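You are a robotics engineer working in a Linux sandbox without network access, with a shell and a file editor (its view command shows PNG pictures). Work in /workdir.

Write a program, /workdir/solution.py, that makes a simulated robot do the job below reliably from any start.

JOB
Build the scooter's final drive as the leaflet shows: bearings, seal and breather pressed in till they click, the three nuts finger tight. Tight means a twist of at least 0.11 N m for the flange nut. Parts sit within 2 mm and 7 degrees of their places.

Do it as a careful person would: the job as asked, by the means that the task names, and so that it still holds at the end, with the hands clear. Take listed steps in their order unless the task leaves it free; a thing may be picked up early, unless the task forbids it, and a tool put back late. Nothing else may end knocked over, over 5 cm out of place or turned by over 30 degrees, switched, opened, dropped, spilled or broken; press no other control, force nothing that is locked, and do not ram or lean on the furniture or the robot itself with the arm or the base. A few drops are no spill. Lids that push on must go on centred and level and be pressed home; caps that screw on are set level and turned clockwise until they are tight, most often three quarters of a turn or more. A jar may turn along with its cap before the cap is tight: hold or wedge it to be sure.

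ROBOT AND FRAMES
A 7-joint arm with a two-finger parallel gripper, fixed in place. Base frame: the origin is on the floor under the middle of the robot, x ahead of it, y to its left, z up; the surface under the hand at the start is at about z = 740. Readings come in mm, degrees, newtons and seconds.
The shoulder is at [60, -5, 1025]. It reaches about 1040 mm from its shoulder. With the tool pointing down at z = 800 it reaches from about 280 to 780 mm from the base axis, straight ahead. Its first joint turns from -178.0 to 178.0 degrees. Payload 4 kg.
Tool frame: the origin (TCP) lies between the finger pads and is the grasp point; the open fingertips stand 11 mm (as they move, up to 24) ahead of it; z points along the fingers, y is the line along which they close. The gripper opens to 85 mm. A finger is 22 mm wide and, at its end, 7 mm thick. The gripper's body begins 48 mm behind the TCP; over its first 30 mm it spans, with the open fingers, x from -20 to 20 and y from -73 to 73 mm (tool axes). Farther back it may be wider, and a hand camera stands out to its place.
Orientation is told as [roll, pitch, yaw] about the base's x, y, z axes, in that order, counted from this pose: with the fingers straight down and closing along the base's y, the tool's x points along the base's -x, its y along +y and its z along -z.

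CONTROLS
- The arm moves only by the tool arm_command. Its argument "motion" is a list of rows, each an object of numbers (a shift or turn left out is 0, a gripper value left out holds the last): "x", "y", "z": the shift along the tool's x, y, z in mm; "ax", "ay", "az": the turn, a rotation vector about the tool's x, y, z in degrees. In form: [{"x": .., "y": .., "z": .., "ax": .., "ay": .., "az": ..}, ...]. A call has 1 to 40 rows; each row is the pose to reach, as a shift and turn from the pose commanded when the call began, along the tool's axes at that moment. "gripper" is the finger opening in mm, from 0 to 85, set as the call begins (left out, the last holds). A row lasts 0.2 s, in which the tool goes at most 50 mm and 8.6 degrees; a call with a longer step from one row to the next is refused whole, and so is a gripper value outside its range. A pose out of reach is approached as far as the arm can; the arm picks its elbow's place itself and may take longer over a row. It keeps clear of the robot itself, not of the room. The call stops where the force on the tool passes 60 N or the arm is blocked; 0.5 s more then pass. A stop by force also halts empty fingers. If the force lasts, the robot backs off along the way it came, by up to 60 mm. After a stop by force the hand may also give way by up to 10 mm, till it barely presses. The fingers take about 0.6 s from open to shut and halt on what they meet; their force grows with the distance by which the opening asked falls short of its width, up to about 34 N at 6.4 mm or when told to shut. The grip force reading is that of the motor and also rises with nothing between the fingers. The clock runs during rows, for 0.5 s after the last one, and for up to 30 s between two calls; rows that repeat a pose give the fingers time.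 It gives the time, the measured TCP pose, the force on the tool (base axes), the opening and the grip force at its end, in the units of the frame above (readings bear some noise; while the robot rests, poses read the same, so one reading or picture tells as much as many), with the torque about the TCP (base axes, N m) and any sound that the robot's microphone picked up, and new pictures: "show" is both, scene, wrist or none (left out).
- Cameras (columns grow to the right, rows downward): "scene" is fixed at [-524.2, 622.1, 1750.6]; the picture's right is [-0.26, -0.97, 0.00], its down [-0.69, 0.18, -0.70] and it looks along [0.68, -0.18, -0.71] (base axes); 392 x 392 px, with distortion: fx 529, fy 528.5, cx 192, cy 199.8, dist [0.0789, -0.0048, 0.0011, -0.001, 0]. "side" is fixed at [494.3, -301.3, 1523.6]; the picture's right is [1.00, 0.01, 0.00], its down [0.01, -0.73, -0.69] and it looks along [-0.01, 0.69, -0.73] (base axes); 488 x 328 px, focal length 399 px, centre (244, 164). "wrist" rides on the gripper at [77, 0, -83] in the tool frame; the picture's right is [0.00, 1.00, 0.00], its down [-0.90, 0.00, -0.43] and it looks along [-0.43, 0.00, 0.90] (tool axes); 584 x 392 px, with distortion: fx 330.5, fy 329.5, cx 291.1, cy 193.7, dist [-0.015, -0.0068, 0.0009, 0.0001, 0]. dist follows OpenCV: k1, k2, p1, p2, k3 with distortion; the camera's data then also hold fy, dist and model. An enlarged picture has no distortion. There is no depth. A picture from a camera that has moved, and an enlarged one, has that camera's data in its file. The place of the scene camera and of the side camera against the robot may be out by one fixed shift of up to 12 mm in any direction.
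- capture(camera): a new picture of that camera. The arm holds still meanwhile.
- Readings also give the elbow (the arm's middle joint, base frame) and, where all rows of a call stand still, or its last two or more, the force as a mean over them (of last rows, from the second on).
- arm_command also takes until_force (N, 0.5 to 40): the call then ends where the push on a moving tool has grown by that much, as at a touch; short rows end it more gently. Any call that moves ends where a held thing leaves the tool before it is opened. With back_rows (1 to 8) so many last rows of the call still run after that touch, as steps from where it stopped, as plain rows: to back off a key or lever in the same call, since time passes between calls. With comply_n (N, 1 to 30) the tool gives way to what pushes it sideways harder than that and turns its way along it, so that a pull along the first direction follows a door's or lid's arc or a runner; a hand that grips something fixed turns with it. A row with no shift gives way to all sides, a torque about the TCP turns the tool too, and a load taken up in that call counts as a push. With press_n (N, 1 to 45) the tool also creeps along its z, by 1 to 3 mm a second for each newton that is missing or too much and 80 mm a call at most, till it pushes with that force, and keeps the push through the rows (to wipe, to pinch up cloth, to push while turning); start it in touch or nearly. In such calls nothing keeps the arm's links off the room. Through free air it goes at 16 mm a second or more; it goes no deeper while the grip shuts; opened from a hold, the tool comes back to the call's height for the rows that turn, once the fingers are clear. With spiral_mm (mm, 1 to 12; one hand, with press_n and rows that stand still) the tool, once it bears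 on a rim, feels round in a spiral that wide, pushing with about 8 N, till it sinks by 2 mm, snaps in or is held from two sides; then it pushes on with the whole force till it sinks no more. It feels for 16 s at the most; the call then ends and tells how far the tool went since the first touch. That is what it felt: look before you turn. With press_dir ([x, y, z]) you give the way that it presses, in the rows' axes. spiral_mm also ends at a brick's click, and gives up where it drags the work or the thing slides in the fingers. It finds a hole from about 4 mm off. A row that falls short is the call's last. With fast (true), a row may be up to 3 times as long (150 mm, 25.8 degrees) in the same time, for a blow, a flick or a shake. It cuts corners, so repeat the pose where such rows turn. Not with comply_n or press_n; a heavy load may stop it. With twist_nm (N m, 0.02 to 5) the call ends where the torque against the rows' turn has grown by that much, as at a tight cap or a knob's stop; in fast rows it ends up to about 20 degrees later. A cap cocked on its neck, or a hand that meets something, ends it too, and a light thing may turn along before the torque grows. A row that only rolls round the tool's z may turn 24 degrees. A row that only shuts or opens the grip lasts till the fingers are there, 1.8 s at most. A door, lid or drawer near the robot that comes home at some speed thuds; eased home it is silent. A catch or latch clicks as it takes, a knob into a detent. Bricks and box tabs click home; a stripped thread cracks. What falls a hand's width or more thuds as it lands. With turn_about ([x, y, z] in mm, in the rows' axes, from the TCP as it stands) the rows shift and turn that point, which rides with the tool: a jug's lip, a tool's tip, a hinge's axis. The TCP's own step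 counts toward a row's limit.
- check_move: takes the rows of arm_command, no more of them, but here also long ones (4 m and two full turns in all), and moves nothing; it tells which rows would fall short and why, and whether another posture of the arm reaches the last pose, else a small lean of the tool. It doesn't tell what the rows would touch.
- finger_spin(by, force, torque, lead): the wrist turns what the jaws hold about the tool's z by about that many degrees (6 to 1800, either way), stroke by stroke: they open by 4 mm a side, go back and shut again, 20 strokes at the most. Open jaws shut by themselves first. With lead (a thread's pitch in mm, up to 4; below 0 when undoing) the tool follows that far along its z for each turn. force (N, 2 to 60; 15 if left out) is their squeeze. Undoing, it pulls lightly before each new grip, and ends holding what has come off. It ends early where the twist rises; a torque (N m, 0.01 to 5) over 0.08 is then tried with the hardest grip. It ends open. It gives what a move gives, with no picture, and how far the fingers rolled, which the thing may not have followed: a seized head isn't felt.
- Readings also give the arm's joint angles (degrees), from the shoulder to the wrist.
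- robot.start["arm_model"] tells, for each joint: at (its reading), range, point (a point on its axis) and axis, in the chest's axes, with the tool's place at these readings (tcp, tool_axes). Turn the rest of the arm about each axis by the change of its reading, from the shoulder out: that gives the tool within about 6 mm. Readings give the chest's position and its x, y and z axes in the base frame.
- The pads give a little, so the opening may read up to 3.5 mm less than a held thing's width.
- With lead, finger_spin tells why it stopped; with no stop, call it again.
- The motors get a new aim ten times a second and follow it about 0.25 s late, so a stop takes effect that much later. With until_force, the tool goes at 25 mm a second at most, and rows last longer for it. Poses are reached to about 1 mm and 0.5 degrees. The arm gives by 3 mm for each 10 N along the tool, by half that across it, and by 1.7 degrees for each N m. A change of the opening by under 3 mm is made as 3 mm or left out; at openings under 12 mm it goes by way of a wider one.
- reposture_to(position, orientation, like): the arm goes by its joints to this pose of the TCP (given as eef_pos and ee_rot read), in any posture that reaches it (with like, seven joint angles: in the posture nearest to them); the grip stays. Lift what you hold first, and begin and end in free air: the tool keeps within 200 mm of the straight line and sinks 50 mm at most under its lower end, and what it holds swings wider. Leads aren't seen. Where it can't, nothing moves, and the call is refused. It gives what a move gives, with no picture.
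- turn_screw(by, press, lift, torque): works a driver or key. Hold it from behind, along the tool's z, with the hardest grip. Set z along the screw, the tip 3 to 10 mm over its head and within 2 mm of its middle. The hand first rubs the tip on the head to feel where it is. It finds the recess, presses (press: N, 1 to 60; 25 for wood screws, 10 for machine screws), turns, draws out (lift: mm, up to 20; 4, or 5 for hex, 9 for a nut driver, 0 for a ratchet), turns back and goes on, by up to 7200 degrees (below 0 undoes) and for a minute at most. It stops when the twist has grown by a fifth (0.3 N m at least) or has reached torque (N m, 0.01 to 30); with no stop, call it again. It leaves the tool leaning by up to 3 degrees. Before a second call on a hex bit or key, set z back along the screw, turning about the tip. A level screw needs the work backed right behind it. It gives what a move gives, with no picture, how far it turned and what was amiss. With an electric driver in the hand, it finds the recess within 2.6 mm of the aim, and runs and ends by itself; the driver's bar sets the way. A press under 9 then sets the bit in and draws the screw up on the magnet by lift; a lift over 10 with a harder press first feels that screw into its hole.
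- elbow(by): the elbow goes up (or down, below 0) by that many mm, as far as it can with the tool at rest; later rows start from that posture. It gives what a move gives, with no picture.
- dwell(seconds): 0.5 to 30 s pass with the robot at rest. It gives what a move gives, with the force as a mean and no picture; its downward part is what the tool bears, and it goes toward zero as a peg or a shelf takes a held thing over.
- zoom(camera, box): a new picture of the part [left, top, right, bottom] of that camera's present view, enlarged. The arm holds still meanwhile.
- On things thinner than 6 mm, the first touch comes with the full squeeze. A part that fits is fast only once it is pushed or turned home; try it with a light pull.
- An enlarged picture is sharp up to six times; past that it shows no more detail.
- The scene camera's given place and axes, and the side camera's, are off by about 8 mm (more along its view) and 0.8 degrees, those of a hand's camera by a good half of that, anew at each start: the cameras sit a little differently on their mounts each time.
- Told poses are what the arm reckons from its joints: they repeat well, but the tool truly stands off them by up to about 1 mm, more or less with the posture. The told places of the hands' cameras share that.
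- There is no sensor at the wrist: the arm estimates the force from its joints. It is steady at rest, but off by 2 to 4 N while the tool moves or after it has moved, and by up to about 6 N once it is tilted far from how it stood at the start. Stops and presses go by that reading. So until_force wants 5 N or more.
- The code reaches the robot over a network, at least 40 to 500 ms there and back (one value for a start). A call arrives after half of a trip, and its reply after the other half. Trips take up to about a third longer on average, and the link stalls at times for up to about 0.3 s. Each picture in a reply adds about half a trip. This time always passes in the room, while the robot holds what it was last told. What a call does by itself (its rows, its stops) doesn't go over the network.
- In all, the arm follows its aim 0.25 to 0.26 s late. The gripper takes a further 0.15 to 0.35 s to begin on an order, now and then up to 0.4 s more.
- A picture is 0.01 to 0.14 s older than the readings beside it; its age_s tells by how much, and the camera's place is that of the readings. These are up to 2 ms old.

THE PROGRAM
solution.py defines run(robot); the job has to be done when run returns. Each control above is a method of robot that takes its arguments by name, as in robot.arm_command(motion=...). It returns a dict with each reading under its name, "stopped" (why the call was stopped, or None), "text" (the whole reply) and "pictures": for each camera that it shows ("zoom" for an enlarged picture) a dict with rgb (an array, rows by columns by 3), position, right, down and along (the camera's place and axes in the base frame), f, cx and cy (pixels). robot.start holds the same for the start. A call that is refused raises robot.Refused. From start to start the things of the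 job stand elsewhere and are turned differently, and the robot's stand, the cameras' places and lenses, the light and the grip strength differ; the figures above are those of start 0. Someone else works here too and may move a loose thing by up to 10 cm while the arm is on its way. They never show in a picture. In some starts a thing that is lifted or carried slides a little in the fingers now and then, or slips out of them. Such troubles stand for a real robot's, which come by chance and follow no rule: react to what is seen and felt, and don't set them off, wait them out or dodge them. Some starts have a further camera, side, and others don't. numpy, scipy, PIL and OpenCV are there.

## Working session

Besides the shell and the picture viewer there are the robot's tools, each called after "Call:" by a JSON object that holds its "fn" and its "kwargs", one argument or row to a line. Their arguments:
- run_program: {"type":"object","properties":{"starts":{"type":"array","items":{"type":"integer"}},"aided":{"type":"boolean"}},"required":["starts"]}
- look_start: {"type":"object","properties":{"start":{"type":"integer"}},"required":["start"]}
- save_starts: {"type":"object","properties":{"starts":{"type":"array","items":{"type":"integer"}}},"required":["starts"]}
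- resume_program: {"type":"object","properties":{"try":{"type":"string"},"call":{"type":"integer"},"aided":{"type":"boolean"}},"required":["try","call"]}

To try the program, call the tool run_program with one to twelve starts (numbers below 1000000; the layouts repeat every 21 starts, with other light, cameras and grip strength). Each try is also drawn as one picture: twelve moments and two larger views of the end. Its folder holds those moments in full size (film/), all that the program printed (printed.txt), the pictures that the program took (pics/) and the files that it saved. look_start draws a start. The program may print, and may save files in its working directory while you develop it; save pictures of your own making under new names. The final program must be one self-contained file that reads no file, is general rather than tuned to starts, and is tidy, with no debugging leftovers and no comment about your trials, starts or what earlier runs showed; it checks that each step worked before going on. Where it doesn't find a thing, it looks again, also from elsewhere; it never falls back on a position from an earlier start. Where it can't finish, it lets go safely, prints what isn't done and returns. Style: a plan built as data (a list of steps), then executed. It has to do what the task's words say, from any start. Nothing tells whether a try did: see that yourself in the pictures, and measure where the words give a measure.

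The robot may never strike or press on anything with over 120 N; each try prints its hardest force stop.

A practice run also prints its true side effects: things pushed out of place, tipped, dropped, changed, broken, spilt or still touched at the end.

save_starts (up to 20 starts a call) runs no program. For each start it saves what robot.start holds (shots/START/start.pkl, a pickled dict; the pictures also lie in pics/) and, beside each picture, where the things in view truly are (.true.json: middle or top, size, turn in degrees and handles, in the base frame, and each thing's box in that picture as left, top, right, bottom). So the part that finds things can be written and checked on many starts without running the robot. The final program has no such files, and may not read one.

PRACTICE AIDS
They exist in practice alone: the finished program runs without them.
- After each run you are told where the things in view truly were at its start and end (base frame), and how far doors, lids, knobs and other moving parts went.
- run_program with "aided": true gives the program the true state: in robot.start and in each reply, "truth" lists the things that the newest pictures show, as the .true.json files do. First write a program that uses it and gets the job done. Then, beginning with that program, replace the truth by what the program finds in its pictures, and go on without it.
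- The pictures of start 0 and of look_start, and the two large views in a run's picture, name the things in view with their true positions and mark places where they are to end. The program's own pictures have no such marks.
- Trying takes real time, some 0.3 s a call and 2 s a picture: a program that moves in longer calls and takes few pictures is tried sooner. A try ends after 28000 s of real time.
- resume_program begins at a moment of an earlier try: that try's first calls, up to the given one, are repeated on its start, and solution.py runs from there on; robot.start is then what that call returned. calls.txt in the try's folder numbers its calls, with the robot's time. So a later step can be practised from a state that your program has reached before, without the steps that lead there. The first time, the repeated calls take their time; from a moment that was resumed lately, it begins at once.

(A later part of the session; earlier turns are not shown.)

```bash
cd /workdir; cat dev/vision.py
```

```text
import colorsys

import cv2
import numpy as np
from numpy.linalg import inv, norm
from scipy.spatial.transform import Rotation

# ---------------------------------------------------------------- poses (4 x 4, mm, degrees)

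UP = np.array([0.0, 0.0, 1.0])
FINGERS_DOWN = np.diag([-1.0, 1.0, -1.0, 1.0])


def pose_of(position=(0, 0, 0), yaw=0.0, pitch=0.0, roll=0.0):
    pose = np.eye(4)
    pose[:3, :3] = Rotation.from_euler("xyz", [roll, pitch, yaw], degrees=True).as_matrix()
    pose[:3, 3] = position
    return pose


def hand_pose(position, yaw, pitch=0.0, roll=0.0):
    return pose_of(position, yaw, pitch, roll) @ FINGERS_DOWN


def hand_angles(pose):
    """Yaw, pitch and roll of the hand."""
    return Rotation.from_matrix((pose @ FINGERS_DOWN)[:3, :3]).as_euler("xyz", degrees=True)[::-1]


def apply(pose, points):
    return np.asarray(points, float) @ pose[:3, :3].T + pose[:3, 3]


def shifted(pose, shift):
    return pose_of(shift) @ pose


def nudged(pose, step):
    """The pose shifted by step[:3] and turned about its own origin by step[3:], in outer axes."""
    out = shifted(pose, step[:3])
    out[:3, :3] = Rotation.from_rotvec(step[3:], degrees=True).as_matrix() @ pose[:3, :3]
    return out


def yaw_of(pose):
    return np.degrees(np.arctan2(pose[1, 0], pose[0, 0]))


def tilt_of(pose):
    return np.degrees(np.arccos(np.clip(pose[2, 2], -1, 1)))


def wrap(angle, period=360.0):
    return (angle + period / 2) % period - period / 2


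def heading(angle):
    angle = np.radians(angle)
    return np.stack([np.cos(angle), np.sin(angle), 0 * angle], -1)


def unit(vectors):
    return vectors / np.maximum(norm(vectors, axis=-1, keepdims=True), 1e-9)


# ---------------------------------------------------------------- what the parts look like
# An edge is a row (point, tangent); a solid is an upright tube (x, y, inner r, outer r, foot, top).

def loop(corners, z, spacing=2.0):
    """Edge points along a closed polygon at height z."""
    corners = np.asarray(corners, float)[:, :2]
    sides = np.roll(corners, -1, 0) - corners
    ends = np.cumsum(norm(sides, axis=1))
    count = max(20, int(ends[-1] / spacing))
    way = (np.arange(count) + 0.5) * ends[-1] / count
    side = np.searchsorted(ends, way)
    along = unit(sides[side])
    points = corners[side] + sides[side] - along * (ends[side] - way)[:, None]
    return np.column_stack([points, np.full(count, z), along, np.zeros(count)])


def ring(radius, z, centre=(0, 0)):
    return loop(radius * heading(np.arange(0, 360, 2.0))[:, :2] + centre, z)


def teeth(count, z):
    """The outline of a module 2 gear with a tooth on its x axis."""
    flank = [(-2.5, 1.9), (-1.0, 1.72), (0.0, 1.42), (1.0, 1.0), (2.0, 0.45)]
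    if count < 20:
        flank = [(-2.5, 1.3), (-1.0, 1.5), (0.0, 1.42), (1.0, 1.05), (2.0, 0.4)]
    profile = [(r, -w) for r, w in flank] + flank[::-1]
    return loop([(count + r) * heading(360 * k / count + np.degrees(w / (count + r)))
                 for k in range(count) for r, w in profile], z, 1.3)


SHAFT_X = {"input": -42.0, "counter": -2.0, "output": 42.0}
STUDS = [(-74.0, 0.0), (64.0, 41.0), (64.0, -41.0)]
DOWEL_HOLES = [(-24.0, 37.0), (10.0, -43.0)]
NIPPLE = (-36.0, 0.0)
LOBES = np.array([(-42.0, 28.0), (-2.0, 40.5), (42.0, 44.0)])
NORMALS = heading(np.arange(0, 360, 2.0))[:, :2]
SUPPORT = NORMALS[:, :1] * LOBES[:, 0] + LOBES[:, 1]


def housing(inset, z, spacing=2.5):
    """The outline shared by case, gasket and cover, drawn in by inset."""
    lobe = LOBES[SUPPORT.argmax(1)]
    return loop(NORMALS * (lobe[:, 1:] - inset) + lobe[:, :1] * (1, 0), z, spacing)


def depth_in_housing(edges):
    return (SUPPORT.max(1) - edges[:, :2] @ NORMALS.T).min(1)


def flange(z, insets, stud_lug, dowel_lug):
    """Housing outlines with the five lugs on them."""
    lugs = [(c, stud_lug) for c in STUDS] + [(c, dowel_lug) for c in DOWEL_HOLES]
    band = np.vstack([housing(inset, z) for inset in insets])
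    free = np.all([norm(band[:, :2] - c, axis=1) > r for c, r in lugs], 0)
    bows = np.vstack([ring(r, z, c) for c, r in lugs])
    return np.vstack([band[free], bows[depth_in_housing(bows) < insets[0]]])


def tubes(*sections, at=((0, 0),)):
    return [(*centre, *section) for centre in at for section in sections]


def blocked(points, eye, solids):
    """Which points are hidden from the eye by upright solids."""
    if not len(solids) or not len(points):
        return np.zeros(len(points), bool)
    sight = unit(eye - points)
    sight[:, 2] = np.copysign(np.maximum(abs(sight[:, 2]), 0.01), sight[:, 2])
    ways = (np.array([solids[:, 4].min(), solids[:, 5].max()]) - points[:, 2:]) / sight[:, 2:]
    swept = np.vstack([points[:, :2], points[:, :2] + sight[:, :2] * np.maximum(ways.max(1), 0)[:, None]])
    solids = solids[((solids[:, :2] + solids[:, 3:4] > swept.min(0))
                     & (solids[:, :2] - solids[:, 3:4] < swept.max(0))).all(1)]
    foot, top = ((solids[:, level] - points[:, 2:]) / sight[:, 2:] for level in (4, 5))
    enter, leave = np.maximum(np.minimum(foot, top), 0.55), np.maximum(foot, top)
    start, slope = points[:, None, :2] - solids[:, :2], sight[:, None, :2]
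    nearest = -(start * slope).sum(2) / np.maximum((slope * slope).sum(2), 1e-9)
    first, last, least = (norm(start + slope * way[..., None], axis=2)
                          for way in (enter, leave, np.clip(nearest, enter, leave)))
    return ((leave > enter) & (least < solids[:, 3] - 0.05)
            & (np.maximum(first, last) > solids[:, 2] + 0.05)).any(1)


class Shape:
    """Sharp edges, solids, smooth barrels (solids seen by their outline) and a patch of colour.

    period is the turn after which the shape looks the same again, 0 for a round one."""

    def __init__(self, edges, solids, colour, patch, barrels=(), period=0.0, usual=0.9):
        self.edges = np.vstack(edges)
        self.barrels = np.array(barrels, float).reshape(-1, 6)
        self.solids = np.vstack([np.array(solids, float).reshape(-1, 6), self.barrels])
        self.colour, self.patch, self.period, self.usual = colour, patch[:, :3], period, usual
        self.height = self.solids[:, 5].max()
        self.radius = (norm(self.solids[:, :2], axis=1) + self.solids[:, 3]).max()
        skin = np.vstack([self.edges[:, :3]] + [
            radius * heading(np.arange(0, 360, min(90, 170 / radius))) + (x, y, z)
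            for x, y, _, radius, foot, top in self.solids for z in np.arange(top, foot, -10)])
        self.skin = skin[np.unique(np.round(skin / 3), axis=0, return_index=True)[1]]

    def solids_at(self, pose):
        out = self.solids.copy()
        middle = apply(pose, np.column_stack([out[:, :2], out[:, 4:].mean(1)]))
        out[:, 4:] += (middle[:, 2] - out[:, 4:].mean(1))[:, None]
        out[:, :2] = middle[:, :2]
        return out

    def outline(self, pose, eye):
        """Points and tangents of the edges that face the eye."""
        eye = apply(inv(pose), eye)
        edges = [self.edges]
        for x, y, _, radius, foot, top in self.barrels:
            sight = eye[:2] - (x, y)
            if norm(sight) > 2.5 * radius:
                z = np.arange(foot + 1, top - 0.5, 2.0)
                for sign in (1, -1):
                    angle = np.degrees(np.arctan2(sight[1], sight[0])
                                       + sign * np.arccos(radius / norm(sight)))
                    points = radius * heading(angle) + (x, y, 0) + np.outer(z, UP)
                    edges.append(np.hstack([points, np.tile(UP, (len(z), 1))]))
        edges = np.vstack(edges)
        edges = edges[~blocked(edges[:, :3], eye, self.solids)]
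        return apply(pose, edges[:, :3]), edges[:, 3:] @ pose[:3, :3].T


def gear(count, hub, colour):
    return Shape([teeth(count, 10), ring(count - 6.15, 10), ring(11.4, hub - 0.3), ring(8.65, hub),
                  ring(7.65, hub - 1)],
                 tubes((count - 6.15, count - 2.5, 0, 10), (count - 2.5, count + 2, 0, 0.1),
                       (7.65, count - 2.5, 0, 7), (7.65, 11.4, 0, hub - 1)),
                 colour, ring(count - 4.3, 10), period=360 / count, usual=0.75)


def lugs(stud, dowel):
    return tubes(stud, at=STUDS) + tubes(dowel, at=DOWEL_HOLES)


def slab(inset, foot, top):
    return [(x, 0, 0, np.interp(x, *LOBES.T) - inset, foot, top) for x in np.linspace(-42, 42, 9)]


def leaflet():
    """An A3 board that leans back along x from its foot."""
    slant = pose_of((0, 0, 5), pitch=-60)
    border = loop([(0, -210), (0, 210), (297, 210), (297, -210)], 0, 6)
    border = np.hstack([apply(slant, border[:, :3]), border[:, 3:] @ slant[:3, :3].T])
    shape = Shape([border], tubes((0, 1, 0, 1), at=[(0, 210)]), "steel", border, period=360)
    shape.skin = apply(slant, np.stack(np.meshgrid(range(0, 300, 8), range(-210, 211, 10), 0), -1).reshape(-1, 3))
    return shape


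SEATS = [(x, 0.0) for x in SHAFT_X.values()]
SHAPES = {
    "leaflet": leaflet(),
    "case": Shape(
        [flange(28, (0, 6), 10, 8.5), loop([(-100, -65), (100, -65), (100, 65), (-100, 65)], 11.2, 6)]
        + [ring(r, 23.1, c) for c in SEATS for r in (17.65, 19.9)]
        + [ring(4.25, 28, c) for c in DOWEL_HOLES] + [ring(3, 86, c) for c in STUDS],
        tubes((0, 3, 11, 28), at=housing(3, 0, 5)[:, :2]) + tubes((17.65, 19.9, 11, 23.1), at=SEATS)
        + lugs((0, 10, 11, 28), (4.25, 8.5, 11, 28)) + slab(0, 11, 16),
        "steel", housing(3, 28), barrels=tubes((0, 4, 28, 85), at=STUDS), period=360),
    "bearing": Shape(
        [ring(17.45, 10.1), ring(17.45, 1.2), ring(14.6, 10.8), ring(10.3, 10.8), ring(7.7, 10.4)],
        tubes((7.7, 17.45, 0, 10.1), (8.5, 16.5, 0, 11)), "warm", ring(12.5, 10.6)),
    "countershaft": Shape(
        [teeth(12, 24.5), ring(5.35, 50.5), ring(7.35, 48.5)],
        tubes((0, 7.35, 0, 12), (0, 10, 12, 24.5), (0, 5.35, 48.5, 50.5)), "dark", ring(3, 50.5),
        barrels=tubes((0, 7.35, 24.5, 48.5)), period=30, usual=0.55),
    "output shaft": Shape(
        [ring(9.5, 13), ring(5.35, 80.5), ring(7.35, 78.5), ring(7.35, 13)],
        tubes((0, 7.35, 0, 10.5), (0, 9.5, 10.5, 13), (0, 5.35, 78.5, 80.5)), "steel", ring(3, 80.5),
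        barrels=tubes((0, 7.35, 13, 78.5)), usual=0.75),
    "input shaft": Shape(
        [teeth(12, 35), ring(5.35, 50), ring(7.35, 48)],
        tubes((0, 7.35, 0, 10), (0, 9.25, 10, 22), (0, 10, 22, 35), (0, 5.35, 48, 50)),
        "warm", ring(3, 50), barrels=tubes((0, 7.35, 35, 48)), period=30, usual=0.65),
    "large gear": gear(32, 20, "dark"),
    "small gear": gear(28, 16, "steel"),
    "collar": Shape(
        [ring(10.95, 8.5), ring(10.95, 0.5), ring(8.32, 9), ring(7.7, 8.2), ring(7.7, 0.8)],
        tubes((7.7, 10.95, 0, 8.2), (8.32, 10.5, 0, 9)), "warm", ring(9.7, 9)),
    "washer": Shape(
        [ring(13.9, 1.8), ring(7.7, 2)], tubes((7.7, 13.9, 0, 2)), "steel", ring(11, 2)),
    "dowel": Shape(
        [ring(2.8, 22), ring(4, 20.7), ring(4, 1.2)], tubes((0, 2.8, 0, 22)), "steel", ring(1.3, 22),
        barrels=tubes((0, 4, 1, 20.7)), usual=0.75),
    "gasket": Shape(
        [flange(1.5, (0, 6), 10, 8.5)] + [ring(4.8, 1.5, c) for c in STUDS + DOWEL_HOLES],
        tubes((0, 3, 0, 1.5), at=housing(3, 0, 5)[:, :2]) + lugs((4.8, 10, 0, 1.5), (4.8, 8.5, 0, 1.5)),
        "green", housing(3, 1.5), period=360),
    "cover": Shape(
        [flange(42.5, (2,), 9.5, 0), ring(9.5, 60), ring(11, 58.5), ring(17.8, 45.6, SEATS[2]),
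         ring(15.05, 45.8, SEATS[2]), ring(7.85, 42.3, SEATS[2]), ring(3.8, 50.3, NIPPLE)]
        + [ring(4.7, 42.5, c) for c in STUDS],
        slab(2, 0, 42.5) + slab(0, 0, 12) + lugs((4.7, 9.5, 0, 42.5), (4.5, 8.5, 0, 12))
        + tubes((0, 11, 42.5, 58.5), (0, 9.5, 42.5, 60)) + tubes((0, 3.8, 42.5, 50.3), at=[NIPPLE])
        + tubes((14.3, 17.8, 42.5, 45.6), at=SEATS[2:]),
        "steel", housing(9, 42.5), period=360),
    "nut": Shape(
        [loop(8 * heading(np.arange(0, 360, 60)), 11.9, 1.2), ring(4.4, 12), ring(9, 1.5)],
        tubes((4.4, 7.2, 0, 12), (4.4, 9, 0, 1.5)), "warm", ring(5.8, 12), period=60),
    "stud": Shape(
        [ring(2.8, 14), ring(4, 12.8)], tubes((0, 2.8, 0, 14)), "steel", ring(1.3, 14),
        barrels=tubes((0, 4, 0, 12.8))),
    "seal": Shape(
        [ring(14, 7.2), ring(13.9, 0.5), ring(8.7, 8), ring(7.6, 6.9), ring(7.6, 1)],
        tubes((7.6, 14, 0, 6.9), (8.7, 13.5, 0, 8)), "dark", ring(11.2, 8)),
    "breather": Shape(
        [ring(5.5, 15), ring(7.5, 13), ring(7.5, 0.3)], tubes((0, 5.5, 0, 15)), "red", ring(3, 15),
        barrels=tubes((0, 7.5, 0, 13))),
}

# ---------------------------------------------------------------- the hand and its camera

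MOUNT = np.array([[0, -0.9026, -0.4305, 77], [1, 0, 0, 0], [0, -0.4305, 0.9026, -84], [0, 0, 0, 1]])


def tip_reach(opening):
    """How far the fingertips stand ahead of the TCP."""
    return float(np.interp(opening, [0, 20, 30, 40, 60, 85], [24, 24, 23.6, 22.6, 18.6, 11]))


def finger_boxes(opening):
    """Boxes round the pad, its backing and the links of the finger on the tool's +y side."""
    inner, tip = opening / 2, tip_reach(opening)
    return np.array([[(-11, inner, tip - 38), (11, inner + 7.5, tip)],
                     [(-11, inner + 7, tip - 45), (11, inner + 15, tip - 8)],
                     [(-19, inner + 6, -48), (19, min(inner + 40, 73), tip - 38)]], float)


def edge_field(image, blur):
    """Doubled-angle edge direction at each pixel; its length goes to 1 on a clear edge."""
    smooth = cv2.GaussianBlur(image, (0, 0), blur)
    gx, gy = (cv2.Sobel(smooth, -1, *order, scale=0.125) for order in ((1, 0), (0, 1)))
    xx, yy, xy = (gx * gx).sum(2), (gy * gy).sum(2), (gx * gy).sum(2)
    floor = max(4 * float(np.median(xx + yy)), (2.5 / blur) ** 2)
    return np.dstack([xx - yy, 2 * xy]) / (xx + yy + floor)[..., None]


def doubled(tangents):
    """What edge_field reads on an edge with these image tangents."""
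    x, y = unit(tangents).T
    return np.stack([y * y - x * x, -2 * x * y], 1)


def sample(image, pixels):
    pixels = np.asarray(pixels, np.float32)
    return cv2.remap(image, pixels[..., 0], pixels[..., 1], cv2.INTER_LINEAR)


class View:
    """An undistorted picture of the hand camera, with the poses at which it was taken."""

    def __init__(self, picture, opening, correction):
        axes = np.column_stack([picture[key] for key in ("right", "down", "along")])
        self.told = pose_of(picture["position"])
        self.told[:3, :3] = Rotation.from_matrix(axes).as_matrix()
        self.hand = self.told @ inv(MOUNT)
        self.camera = self.told @ correction
        self.focal, self.centre = picture["f"], np.array([picture["cx"], picture["cy"]])
        self.image = np.asarray(picture["rgb"], np.float32)
        self.smooth = cv2.GaussianBlur(self.image, (0, 0), 0.9)
        self.fingers = [box * (1, side, 1) for box in finger_boxes(opening) for side in (1, -1)]
        self.solids = np.zeros((0, 6))
        self.fields = {}

    @property
    def eye(self):
        return self.camera[:3, 3]

    def project(self, points):
        local = (points - self.eye) @ self.camera[:3, :3]
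        return local[..., :2] / np.maximum(local[..., 2:], 1) * self.focal + self.centre

    def scale(self, point):
        """Pixels per mm at a point."""
        return self.focal / max((point - self.eye) @ self.camera[:3, 2], 1)

    def field(self, blur):
        blur = max(0.8, round(blur * 2) / 2)
        if blur not in self.fields:
            self.fields[blur] = edge_field(self.image, blur)
        return self.fields[blur]

    def shows(self, points):
        """Which points are in the picture, and behind neither the fingers nor the known solids."""
        pixels = self.project(points)
        clear = ((pixels > 3) & (pixels < np.array(self.image.shape[1::-1]) - 4)).all(1)
        to_hand = inv(self.hand)
        local = apply(to_hand, points)
        sight = apply(to_hand, self.eye) - local + 1e-9
        for box in self.fingers:
            crossings = (box[:, None] - local) / sight
            enter, leave = crossings.min(0).max(1), crossings.max(0).min(1)
            clear &= (enter > leave) | (leave < 0)
        return clear & ~blocked(points, self.eye, self.solids)

    def ground(self, z, pitch):
        """Corner and size, in cells of that pitch, of the patch of a level plane that is in view."""
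        corners = np.array([(0, 0), (0, 1), (1, 0), (1, 1)]) * self.image.shape[1::-1]
        rays = np.column_stack([(corners - self.centre) / self.focal, np.ones(4)]) @ self.camera[:3, :3].T
        spots = self.eye[:2] + np.clip(rays[:, :2] / -rays[:, 2:] * (self.eye[2] - z), -330, 330)
        return spots.min(0), tuple(int(n) for n in np.ptp(spots, axis=0) / pitch + 1)

    def plan(self, z, origin, size, pitch):
        """The two channels of the edge field as seen from straight above the plane at height z."""
        if (z, pitch, *origin) not in self.fields:
            lens = np.array([[self.focal, 0, self.centre[0]], [0, self.focal, self.centre[1]], [0, 0, 1]])
            cells = np.column_stack([pitch * np.eye(3)[:, :2], np.array([*origin, z]) - self.eye])
            free = np.full(self.image.shape[:2], 255, np.uint8)
            for box in self.fingers:
                corners = np.stack(np.meshgrid(*box.T), -1).reshape(-1, 3)
                cv2.fillConvexPoly(free, cv2.convexHull(self.project(apply(self.hand, corners)).astype(np.int32)), 0)
            blur = 0.35 * pitch * self.focal / (self.eye[2] - z)
            image, free = (cv2.warpPerspective(layer, lens @ self.camera[:3, :3].T @ cells, size,
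                                               flags=cv2.INTER_LINEAR | cv2.WARP_INVERSE_MAP)
                           for layer in (cv2.GaussianBlur(self.image, (0, 0), blur), free))
            field = edge_field(image, 0.7) * (cv2.erode(free, np.ones((5, 5))) > 250)[..., None]
            self.fields[(z, pitch, *origin)] = cv2.split(field)
        return self.fields[(z, pitch, *origin)]

    def has_colour(self, shape, pose):
        """Whether the shape's patch shows in its colour."""
        patch = apply(pose, shape.patch)
        around = apply(pose, ring(shape.radius + 6, 0)[:, :3])
        seen = [points[self.shows(points)] for points in (patch, around)]
        if min(map(len, seen)) < 4:
            return False
        inside, outside = (np.median(sample(self.smooth, self.project(points)[None])[0], 0) for points in seen)
        hue, saturation, value = colorsys.rgb_to_hsv(*inside)
        hue = wrap(360 * hue)
        return {"warm": saturation > 0.22 and 12 < hue < 65,
                "red": saturation > 0.35 and -25 < hue < 14,
                "green": saturation > 0.18 and 80 < hue < 170,
                "steel": saturation < 0.25 and value > 90 and inside[0] > 1.1 * outside[0],
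                "dark": saturation < 0.3 and value < 215}[shape.colour]

    def share(self, shape, pose):
        """How much of the shape's outline is in view."""
        return self.shows(shape.outline(pose, self.eye)[0]).mean()

    def outline(self, shape, pose):
        points, tangents = shape.outline(pose, self.eye)
        shown = self.shows(points)
        return points[shown], tangents[shown]

    def match(self, shape, pose, shifts=np.zeros((1, 3)), blur=0.3, most=1000):
        """How well the shape's edges lie on the picture's, from 0 to 1, for each shift of it."""
        points, tangents = self.outline(shape, pose)
        if len(points) < 12:
            return np.zeros(len(shifts))
        every = len(points) // most + 1
        points, tangents = points[::every], tangents[::every]
        wanted = doubled(self.project(points + 0.1 * tangents) - self.project(points))
        field = self.field(blur * self.scale(pose[:3, 3]))
        return (sample(field, self.project(points + shifts[:, None])) * wanted).sum(2).mean(1)

    def edge_gaps(self, shape, pose, reach):
        """Outline points, their normals across the line of sight, and the way to the nearest edge."""
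        points, tangents = self.outline(shape, pose)
        if len(points) < 12:
            return np.zeros((0, 3)), np.zeros((0, 3)), np.zeros(0)
        normals = unit(np.cross(tangents, points - self.eye))
        step = 0.5 / self.scale(points.mean(0))
        reach = max(reach, 4 * step)
        ways = np.arange(-reach - 2 * step, reach + 2.5 * step, step)
        across = points[:, None] + normals[:, None] * ways[:, None]
        profile = sum(sample(self.smooth, self.project(across + tangents[:, None] * step * k))
                      for k in (-2, 0, 2)) / 3
        slope, ways = norm(profile[:, 2:] - profile[:, :-2], axis=2), ways[2:-2]
        before, here, after = slope[:, :-2], slope[:, 1:-1], slope[:, 2:]
        worth = np.minimum(here, 14) * np.exp(-(ways / reach) ** 2) * (here >= before) * (here > after)
        best = np.arange(len(points)), worth.argmax(1)
        bend = np.minimum(before[best] - 2 * here[best] + after[best], -1e-6)
        gaps = ways[best[1]] + step * 0.5 * (before[best] - after[best]) / bend
        found = worth[best] > 1.5
        return points[found], normals[found], gaps[found]


def scan(view, shape, pose, reach, turn=0.0, axes=np.eye(3)[:2], step=0.5):
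    """The best match of the shape within reach (mm, along two axes) and turn (degrees) of a pose."""
    step = max(step, reach / 24)
    ticks = np.arange(-round(reach / step), round(reach / step) + 1) * step
    shifts = np.stack(np.meshgrid(ticks, ticks), -1).reshape(-1, 2) @ axes
    turn, notch = min(turn, shape.period / 2), np.degrees(1.3 * step / shape.radius)
    best = (-1.0, pose)
    for angle in np.linspace(-turn, turn, 2 * int(np.ceil(turn / notch)) + 1):
        turned = pose @ pose_of(yaw=angle)
        scores = view.match(shape, turned, shifts, 0.6 * step, 250)
        if scores.max() > best[0]:
            best = scores.max(), shifted(turned, shifts[scores.argmax()])
    return best[1]


def best_of(views, shape, poses, blur=0.3):
    return max(poses, key=lambda pose: sum(view.match(shape, pose, blur=blur)[0] for view in views))


def leverage(points, normals, pivot):
    """How far each point goes along its normal for a shift and a turn (degrees) about the pivot."""
    return np.hstack([normals, np.radians(np.cross(points - pivot, normals))])


def robust_step(rows, gaps, reach, drift, spread):
    """The step that closes the gaps, outliers aside, while drift + step stays within spread."""
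    hold = (0.6 / np.maximum(spread, 1e-4)) ** 2
    step = np.zeros(len(spread))
    for _ in range(8):
        weights = 1 / (1 + ((gaps - rows @ step) / max(reach / 4, 0.1)) ** 2)
        step = np.linalg.solve(rows.T @ (rows * weights[:, None]) + np.diag(hold),
                               rows.T @ (weights * gaps) - hold * drift)
    return step


def fit(views, shape, pose, spread, axes=np.eye(3), reaches=(1.2, 0.8, 0.5, 0.4)):
    """Draw the shape onto the pictures' edges; spread is how far each of six ways may give."""
    frame, drift = np.kron(np.eye(2), axes), np.zeros(6)
    for reach in reaches:
        points, normals, gaps = (np.concatenate(parts) for parts in
                                 zip(*(view.edge_gaps(shape, pose, reach) for view in views)))
        step = robust_step(leverage(points, normals, pose[:3, 3]) @ frame, gaps, reach, drift,
                           np.array(spread, float))
        pose, drift = nudged(pose, frame @ step), drift + step
    return pose


def calibrate(views, pose):
    """The camera's true pose on its mount, and the case's pose, from several views of the case."""
    shape, correction, drift = SHAPES["case"], np.eye(4), np.zeros(12)
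    spread = np.array([20, 20, 0.5, 0, 0, 10, 5, 5, 5, 1, 1, 1], float)
    seen = []
    for view in views:
        starts = [scan(view, shape, shifted(pose, rise * UP), 18, 2, step=1) for rise in range(-18, 19, 6)]
        seen.append(best_of([view], shape, [fit([view], shape, start, (9, 9, 9, 1, 1, 5), reaches=(3, 2, 1, 0.6))
                                            for start in starts]))
    for reach in (None, None, 0.8, 0.5, 0.4):
        rows, gaps = [], []
        for view, alone in zip(views, seen):
            if reach is None:
                view.camera = view.told
                points, normals, gap = view.edge_gaps(shape, alone, 0.6)
                on_edge = points + normals * gap[:, None]
                carry = view.told @ correction @ inv(view.told)
                points, normals = apply(pose @ inv(alone), points), normals @ carry[:3, :3].T
                gap = ((apply(carry, on_edge) - points) * normals).sum(1)
            view.camera = view.told @ correction
            if reach is not None:
                points, normals, gap = view.edge_gaps(shape, pose, reach)
            rows.append(np.hstack([leverage(points, normals, pose[:3, 3]),
                                   -leverage(points, normals, view.eye) @ np.kron(np.eye(2), view.told[:3, :3])]))
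            gaps.append(gap)
        step = robust_step(np.vstack(rows), np.concatenate(gaps), reach or 6, drift, spread)
        pose, correction, drift = nudged(pose, step[:6]), nudged(correction, step[6:]), drift + step
    for view in views:
        view.camera = view.told @ correction
    return correction, pose


def peaks(view, shape, floor, count, taken=()):
    """The poses, anywhere in the picture but on taken ground, at which the shape's top edges fit best."""
    pitch, least_share = (2.5, 0.2) if shape.radius > 50 else (1.0, 0.1)
    origin, size = view.ground(floor, pitch)
    points, tangents = shape.outline(np.eye(4), 1e5 * UP)
    levels = np.round(points[:, 2] / 4)
    layers = [levels == level for level in np.unique(levels)
              if (level or shape.height < 3) and (levels == level).mean() > least_share]
    total = np.sum(layers)
    fields = [view.plan(floor + round(points[layer, 2].mean()), origin, size, pitch) for layer in layers]
    half = int(norm(points[np.any(layers, 0), :2], axis=1).max() / pitch) + 2
    turns = int(np.ceil(np.radians(shape.period) * half / 2.5)) or 1
    best, best_yaw = np.zeros(size[::-1], np.float32), np.zeros(size[::-1])
    for yaw in np.arange(turns) * shape.period / turns:
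        turn, score = pose_of(yaw=yaw), 0
        for layer, field in zip(layers, fields):
            kernel = np.zeros((2 * half + 1, 2 * half + 1, 2), np.float32)
            columns, rows = np.round(apply(turn, points[layer])[:, :2] / pitch + half).astype(int).T
            np.add.at(kernel, (rows, columns), doubled(apply(turn, tangents[layer])[:, :2]) / total)
            score = score + sum(cv2.filter2D(field[k], -1, kernel[..., k], borderType=cv2.BORDER_CONSTANT)
                                for k in (0, 1))
        best_yaw[score > best] = yaw
        best = np.maximum(best, score)
    for x, y, _, radius, _, _ in taken:
        cell = (np.array([x, y]) - origin) / pitch
        cv2.circle(best, (int(cell[0]), int(cell[1])), int((radius + 4) / pitch), 0, -1)
    found, top = [], best.max()
    for _ in range(count):
        _, score, _, (column, row) = cv2.minMaxLoc(best)
        if score < max(0.2, 0.5 * top):
            break
        found.append(pose_of((*(origin + pitch * np.array([column, row])), floor), best_yaw[row, column]))
        cv2.circle(best, (column, row), 8, 0, -1)
    return found


def detect(views, shape, floors, count, taken):
    """Up to count poses of the shape, standing on one of the floors, on which the pictures agree."""
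    tried, found = [], []
    for view in views:
        hits = [pose for pose in peaks(view, shape, floors[0], 12, taken) if view.has_colour(shape, pose)]
        for pose in hits[:count + 1]:
            if any(norm(pose[:2, 3] - other[:2, 3]) < 6 for other in tried):
                continue
            pose = scan(view, shape, pose, 2 + shape.radius / 12, 4, step=0.7 + shape.radius / 150)
            pose = fit([view], shape, pose, (2, 2, 0, 0, 0, 3), reaches=(1.5, 1))
            witnesses = [other for other in views if other.share(shape, pose) > 0.6]
            if not witnesses or np.mean([other.has_colour(shape, pose) for other in witnesses]) < 0.5:
                continue
            sight = view.eye - apply(pose, shape.height * UP)
            choices = [fit(witnesses, shape, shifted(pose, sight / sight[2] * (floor - pose[2, 3])),
                           (2, 2, 0, 0, 0, 3), reaches=(1.5, 1)) for floor in floors]
            scores = [np.mean([other.match(shape, choice)[0] for other in witnesses]) for choice in choices]
            found.append((max(scores), choices[int(np.argmax(scores))]))
            if max(scores) > 0.6:
                tried.append(pose)
    kept = []
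    for score, pose in sorted(found, key=lambda entry: -entry[0]):
        if score > 0.55 * shape.usual and all(norm(pose[:2, 3] - other[:2, 3]) > 15 for other in kept):
            kept.append(pose)
    return kept[:count]
```

```bash
cd /workdir; cat dev/arm.py
```

```text
# ---------------------------------------------------------------- moving the arm

SHOULDER = np.array([60.0, 0.0, 1025.0])
WRIST_BEHIND_TCP, ARM_SPAN, MOST_TWIST = 312.0, 712.0, 155.0
FRAME = np.array([584, 392])
LENS = 330.0, np.array([291.1, 193.7])
HAND_BODY = np.array([[(-20, 0, -78), (20, 73, -48)], [(-45, 0, -190), (45, 48, -78)],
                      [(40, 0, -115), (100, 48, -68)]], float)


class Trouble(Exception):
    """A step went wrong; the text says how."""


def bearing_of(point):
    return np.degrees(np.arctan2(point[1] - SHOULDER[1], point[0] - SHOULDER[0]))


def range_of(point):
    return float(norm(point[:2] - SHOULDER[:2]))


def polar(pose):
    """Bearing, range, height, wrist roll (0 with the camera outward), pitch and roll of the hand."""
    point, (yaw, pitch, roll) = pose[:3, 3], hand_angles(pose)
    return np.array([bearing_of(point), range_of(point), point[2],
                     wrap(yaw - bearing_of(point) + 180), pitch, roll])


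def from_polar(bearing, distance, height, twist=0.0, pitch=0.0, roll=0.0):
    point = SHOULDER * (1, 1, 0) + distance * heading(bearing) + height * UP
    return hand_pose(point, bearing + twist - 180, pitch, roll)


def stretch(pose):
    return norm(pose[:3, 3] - WRIST_BEHIND_TCP * pose[:3, 2] - SHOULDER)


def reachable(pose):
    return stretch(pose) <= ARM_SPAN and abs(polar(pose)[3]) <= MOST_TWIST


def clearance(pose, opening, points):
    """The least distance from the hand to the points."""
    local = apply(inv(pose), points)
    local[:, 1] = abs(local[:, 1])
    boxes = np.vstack([finger_boxes(opening), HAND_BODY])
    outside = np.maximum(np.maximum(boxes[:, :1] - local, local - boxes[:, 1:]), 0)
    return np.sqrt((outside * outside).sum(2).min(initial=1e4))


class Arm:
    """The robot's controls in terms of poses in the base frame."""

    def __init__(self, robot):
        self.robot, self.correction = robot, np.eye(4)
        self.pose, self.holding, self.clicked = np.eye(4), None, False
        self.note(robot.start)

    def note(self, reply):
        """Take in a reply. self.pose is the commanded pose, which under a load is not the measured one."""
        self.reply, self.opening = reply, reply["opening"]
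        self.measured = hand_pose(reply["eef_pos"], *reply["ee_rot"][::-1])
        self.clicked |= any(sound in str(reply.get("heard")) for sound in ("snap", "click"))
        astray = norm(self.measured[:3, 3] - self.pose[:3, 3]) > 2.5 and norm(reply["contact_force"]) < 4.5
        if reply["stopped"] or astray:
            self.pose = self.measured

    def call(self, control, goal=None, **arguments):
        """Use a control that ends at the goal, or where it pleases; tell why it was stopped, if it was."""
        try:
            reply = getattr(self.robot, control)(**arguments)
        except self.robot.Refused as refusal:
            self.note(self.robot.dwell(seconds=0.5))
            self.pose = self.measured
            raise Trouble(f"the robot refused a move ({refusal})") from None
        self.pose = hand_pose(reply["eef_pos"], *reply["ee_rot"][::-1]) if goal is None else goal
        self.note(reply)
        return reply["stopped"]

    def grips(self, width):
        """Whether the fingers bear on something of that width."""
        return abs(self.opening - width + 0.5) < 3 and self.reply["gripper_force"] > 0.8

    def follow(self, way, **options):
        """Go through the poses. Only a touch that was asked for may end the way early."""
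        while way:
            leg, way = way[:20], way[20:]
            rows = []
            for pose in leg:
                step = inv(self.pose) @ pose
                turn = Rotation.from_matrix(step[:3, :3]).as_rotvec(degrees=True)
                rows.append(dict(zip(("x", "y", "z", "ax", "ay", "az"), map(float, [*step[:3, 3], *turn]))))
            stopped = self.call("arm_command", leg[-1], motion=rows, **options) or ""
            if self.holding and ("held thing" in stopped or not self.grips(self.holding)):
                self.holding = None
                raise Trouble("the part slipped out of the fingers")
            if stopped and "held thing" not in stopped and not {"until_force", "press_n"} & set(options):
                raise Trouble(f"the arm {stopped}")
            if stopped:
                break

    def move(self, *goals, stride=40.0, **options):
        """Go to each goal in turn, swinging round the shoulder rather than across it."""
        way, here = [], polar(self.pose)
        for goal in goals:
            change = polar(goal) - here
            length = norm([np.radians(change[0]) * (here[1] + max(change[1], 0)), *change[1:3]])
            turn = norm([change[0] + change[3], *change[4:]])
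            count = int(np.ceil(max(length / stride, turn / 8, 1)))
            way += [from_polar(*(here + change * (k + 1) / count)) for k in range(count)]
            here = here + change
        self.follow(way + way[-1:], **options)

    def lift(self, rise, **options):
        self.move(shifted(self.pose, rise * UP), **options)

    def roll(self, angle, sink=0.0, notch=23.5, **options):
        """Let the fingers move, then turn about the tool's axis, clockwise as seen from the wrist."""
        shares = np.linspace(0, 1, int(np.ceil(abs(angle) / notch)) + 1)
        self.follow([self.pose @ pose_of(sink * share * UP, angle * share) for share in shares], **options)

    def fingers(self, opening):
        self.holding = None
        self.follow([self.pose] * 3, gripper=float(opening))

    def press(self, force, rows=8, **options):
        """Push straight down, ease off again, and tell the pose reached under the load."""
        self.follow([self.pose] * rows, press_n=float(force), press_dir=(-self.pose[2, :3]).tolist(), **options)
        deepest = self.pose = self.measured
        for _ in range(5):
            load = self.reply["contact_force"][2]
            if load < 4:
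                break
            self.lift(load / 1.8, stride=8)
        self.pose = self.measured
        return deepest

    def picture(self, box):
        reply = self.robot.zoom(camera="wrist", box=[int(round(side)) for side in box])
        view = View(reply["pictures"]["zoom"], self.opening, self.correction)
        self.pose = view.hand
        return view

    def look_at(self, points, margin):
        """An enlarged picture that holds the points with a margin (mm) round them."""
        local = apply(inv(self.pose @ MOUNT @ self.correction), np.atleast_2d(points))
        depth = np.maximum(local[:, 2:], 40)
        low, high = (np.clip((local[:, :2] + side) / depth * LENS[0] + LENS[1], 0, FRAME)
                     for side in (-margin, margin))
        low, high = low.min(0), high.max(0)
        size = FRAME * max(1 / 6, *((high - low) / FRAME))
        corner = np.clip((low + high - size) / 2, 0, FRAME - size)
        return self.picture([*corner, *(corner + size)])
```

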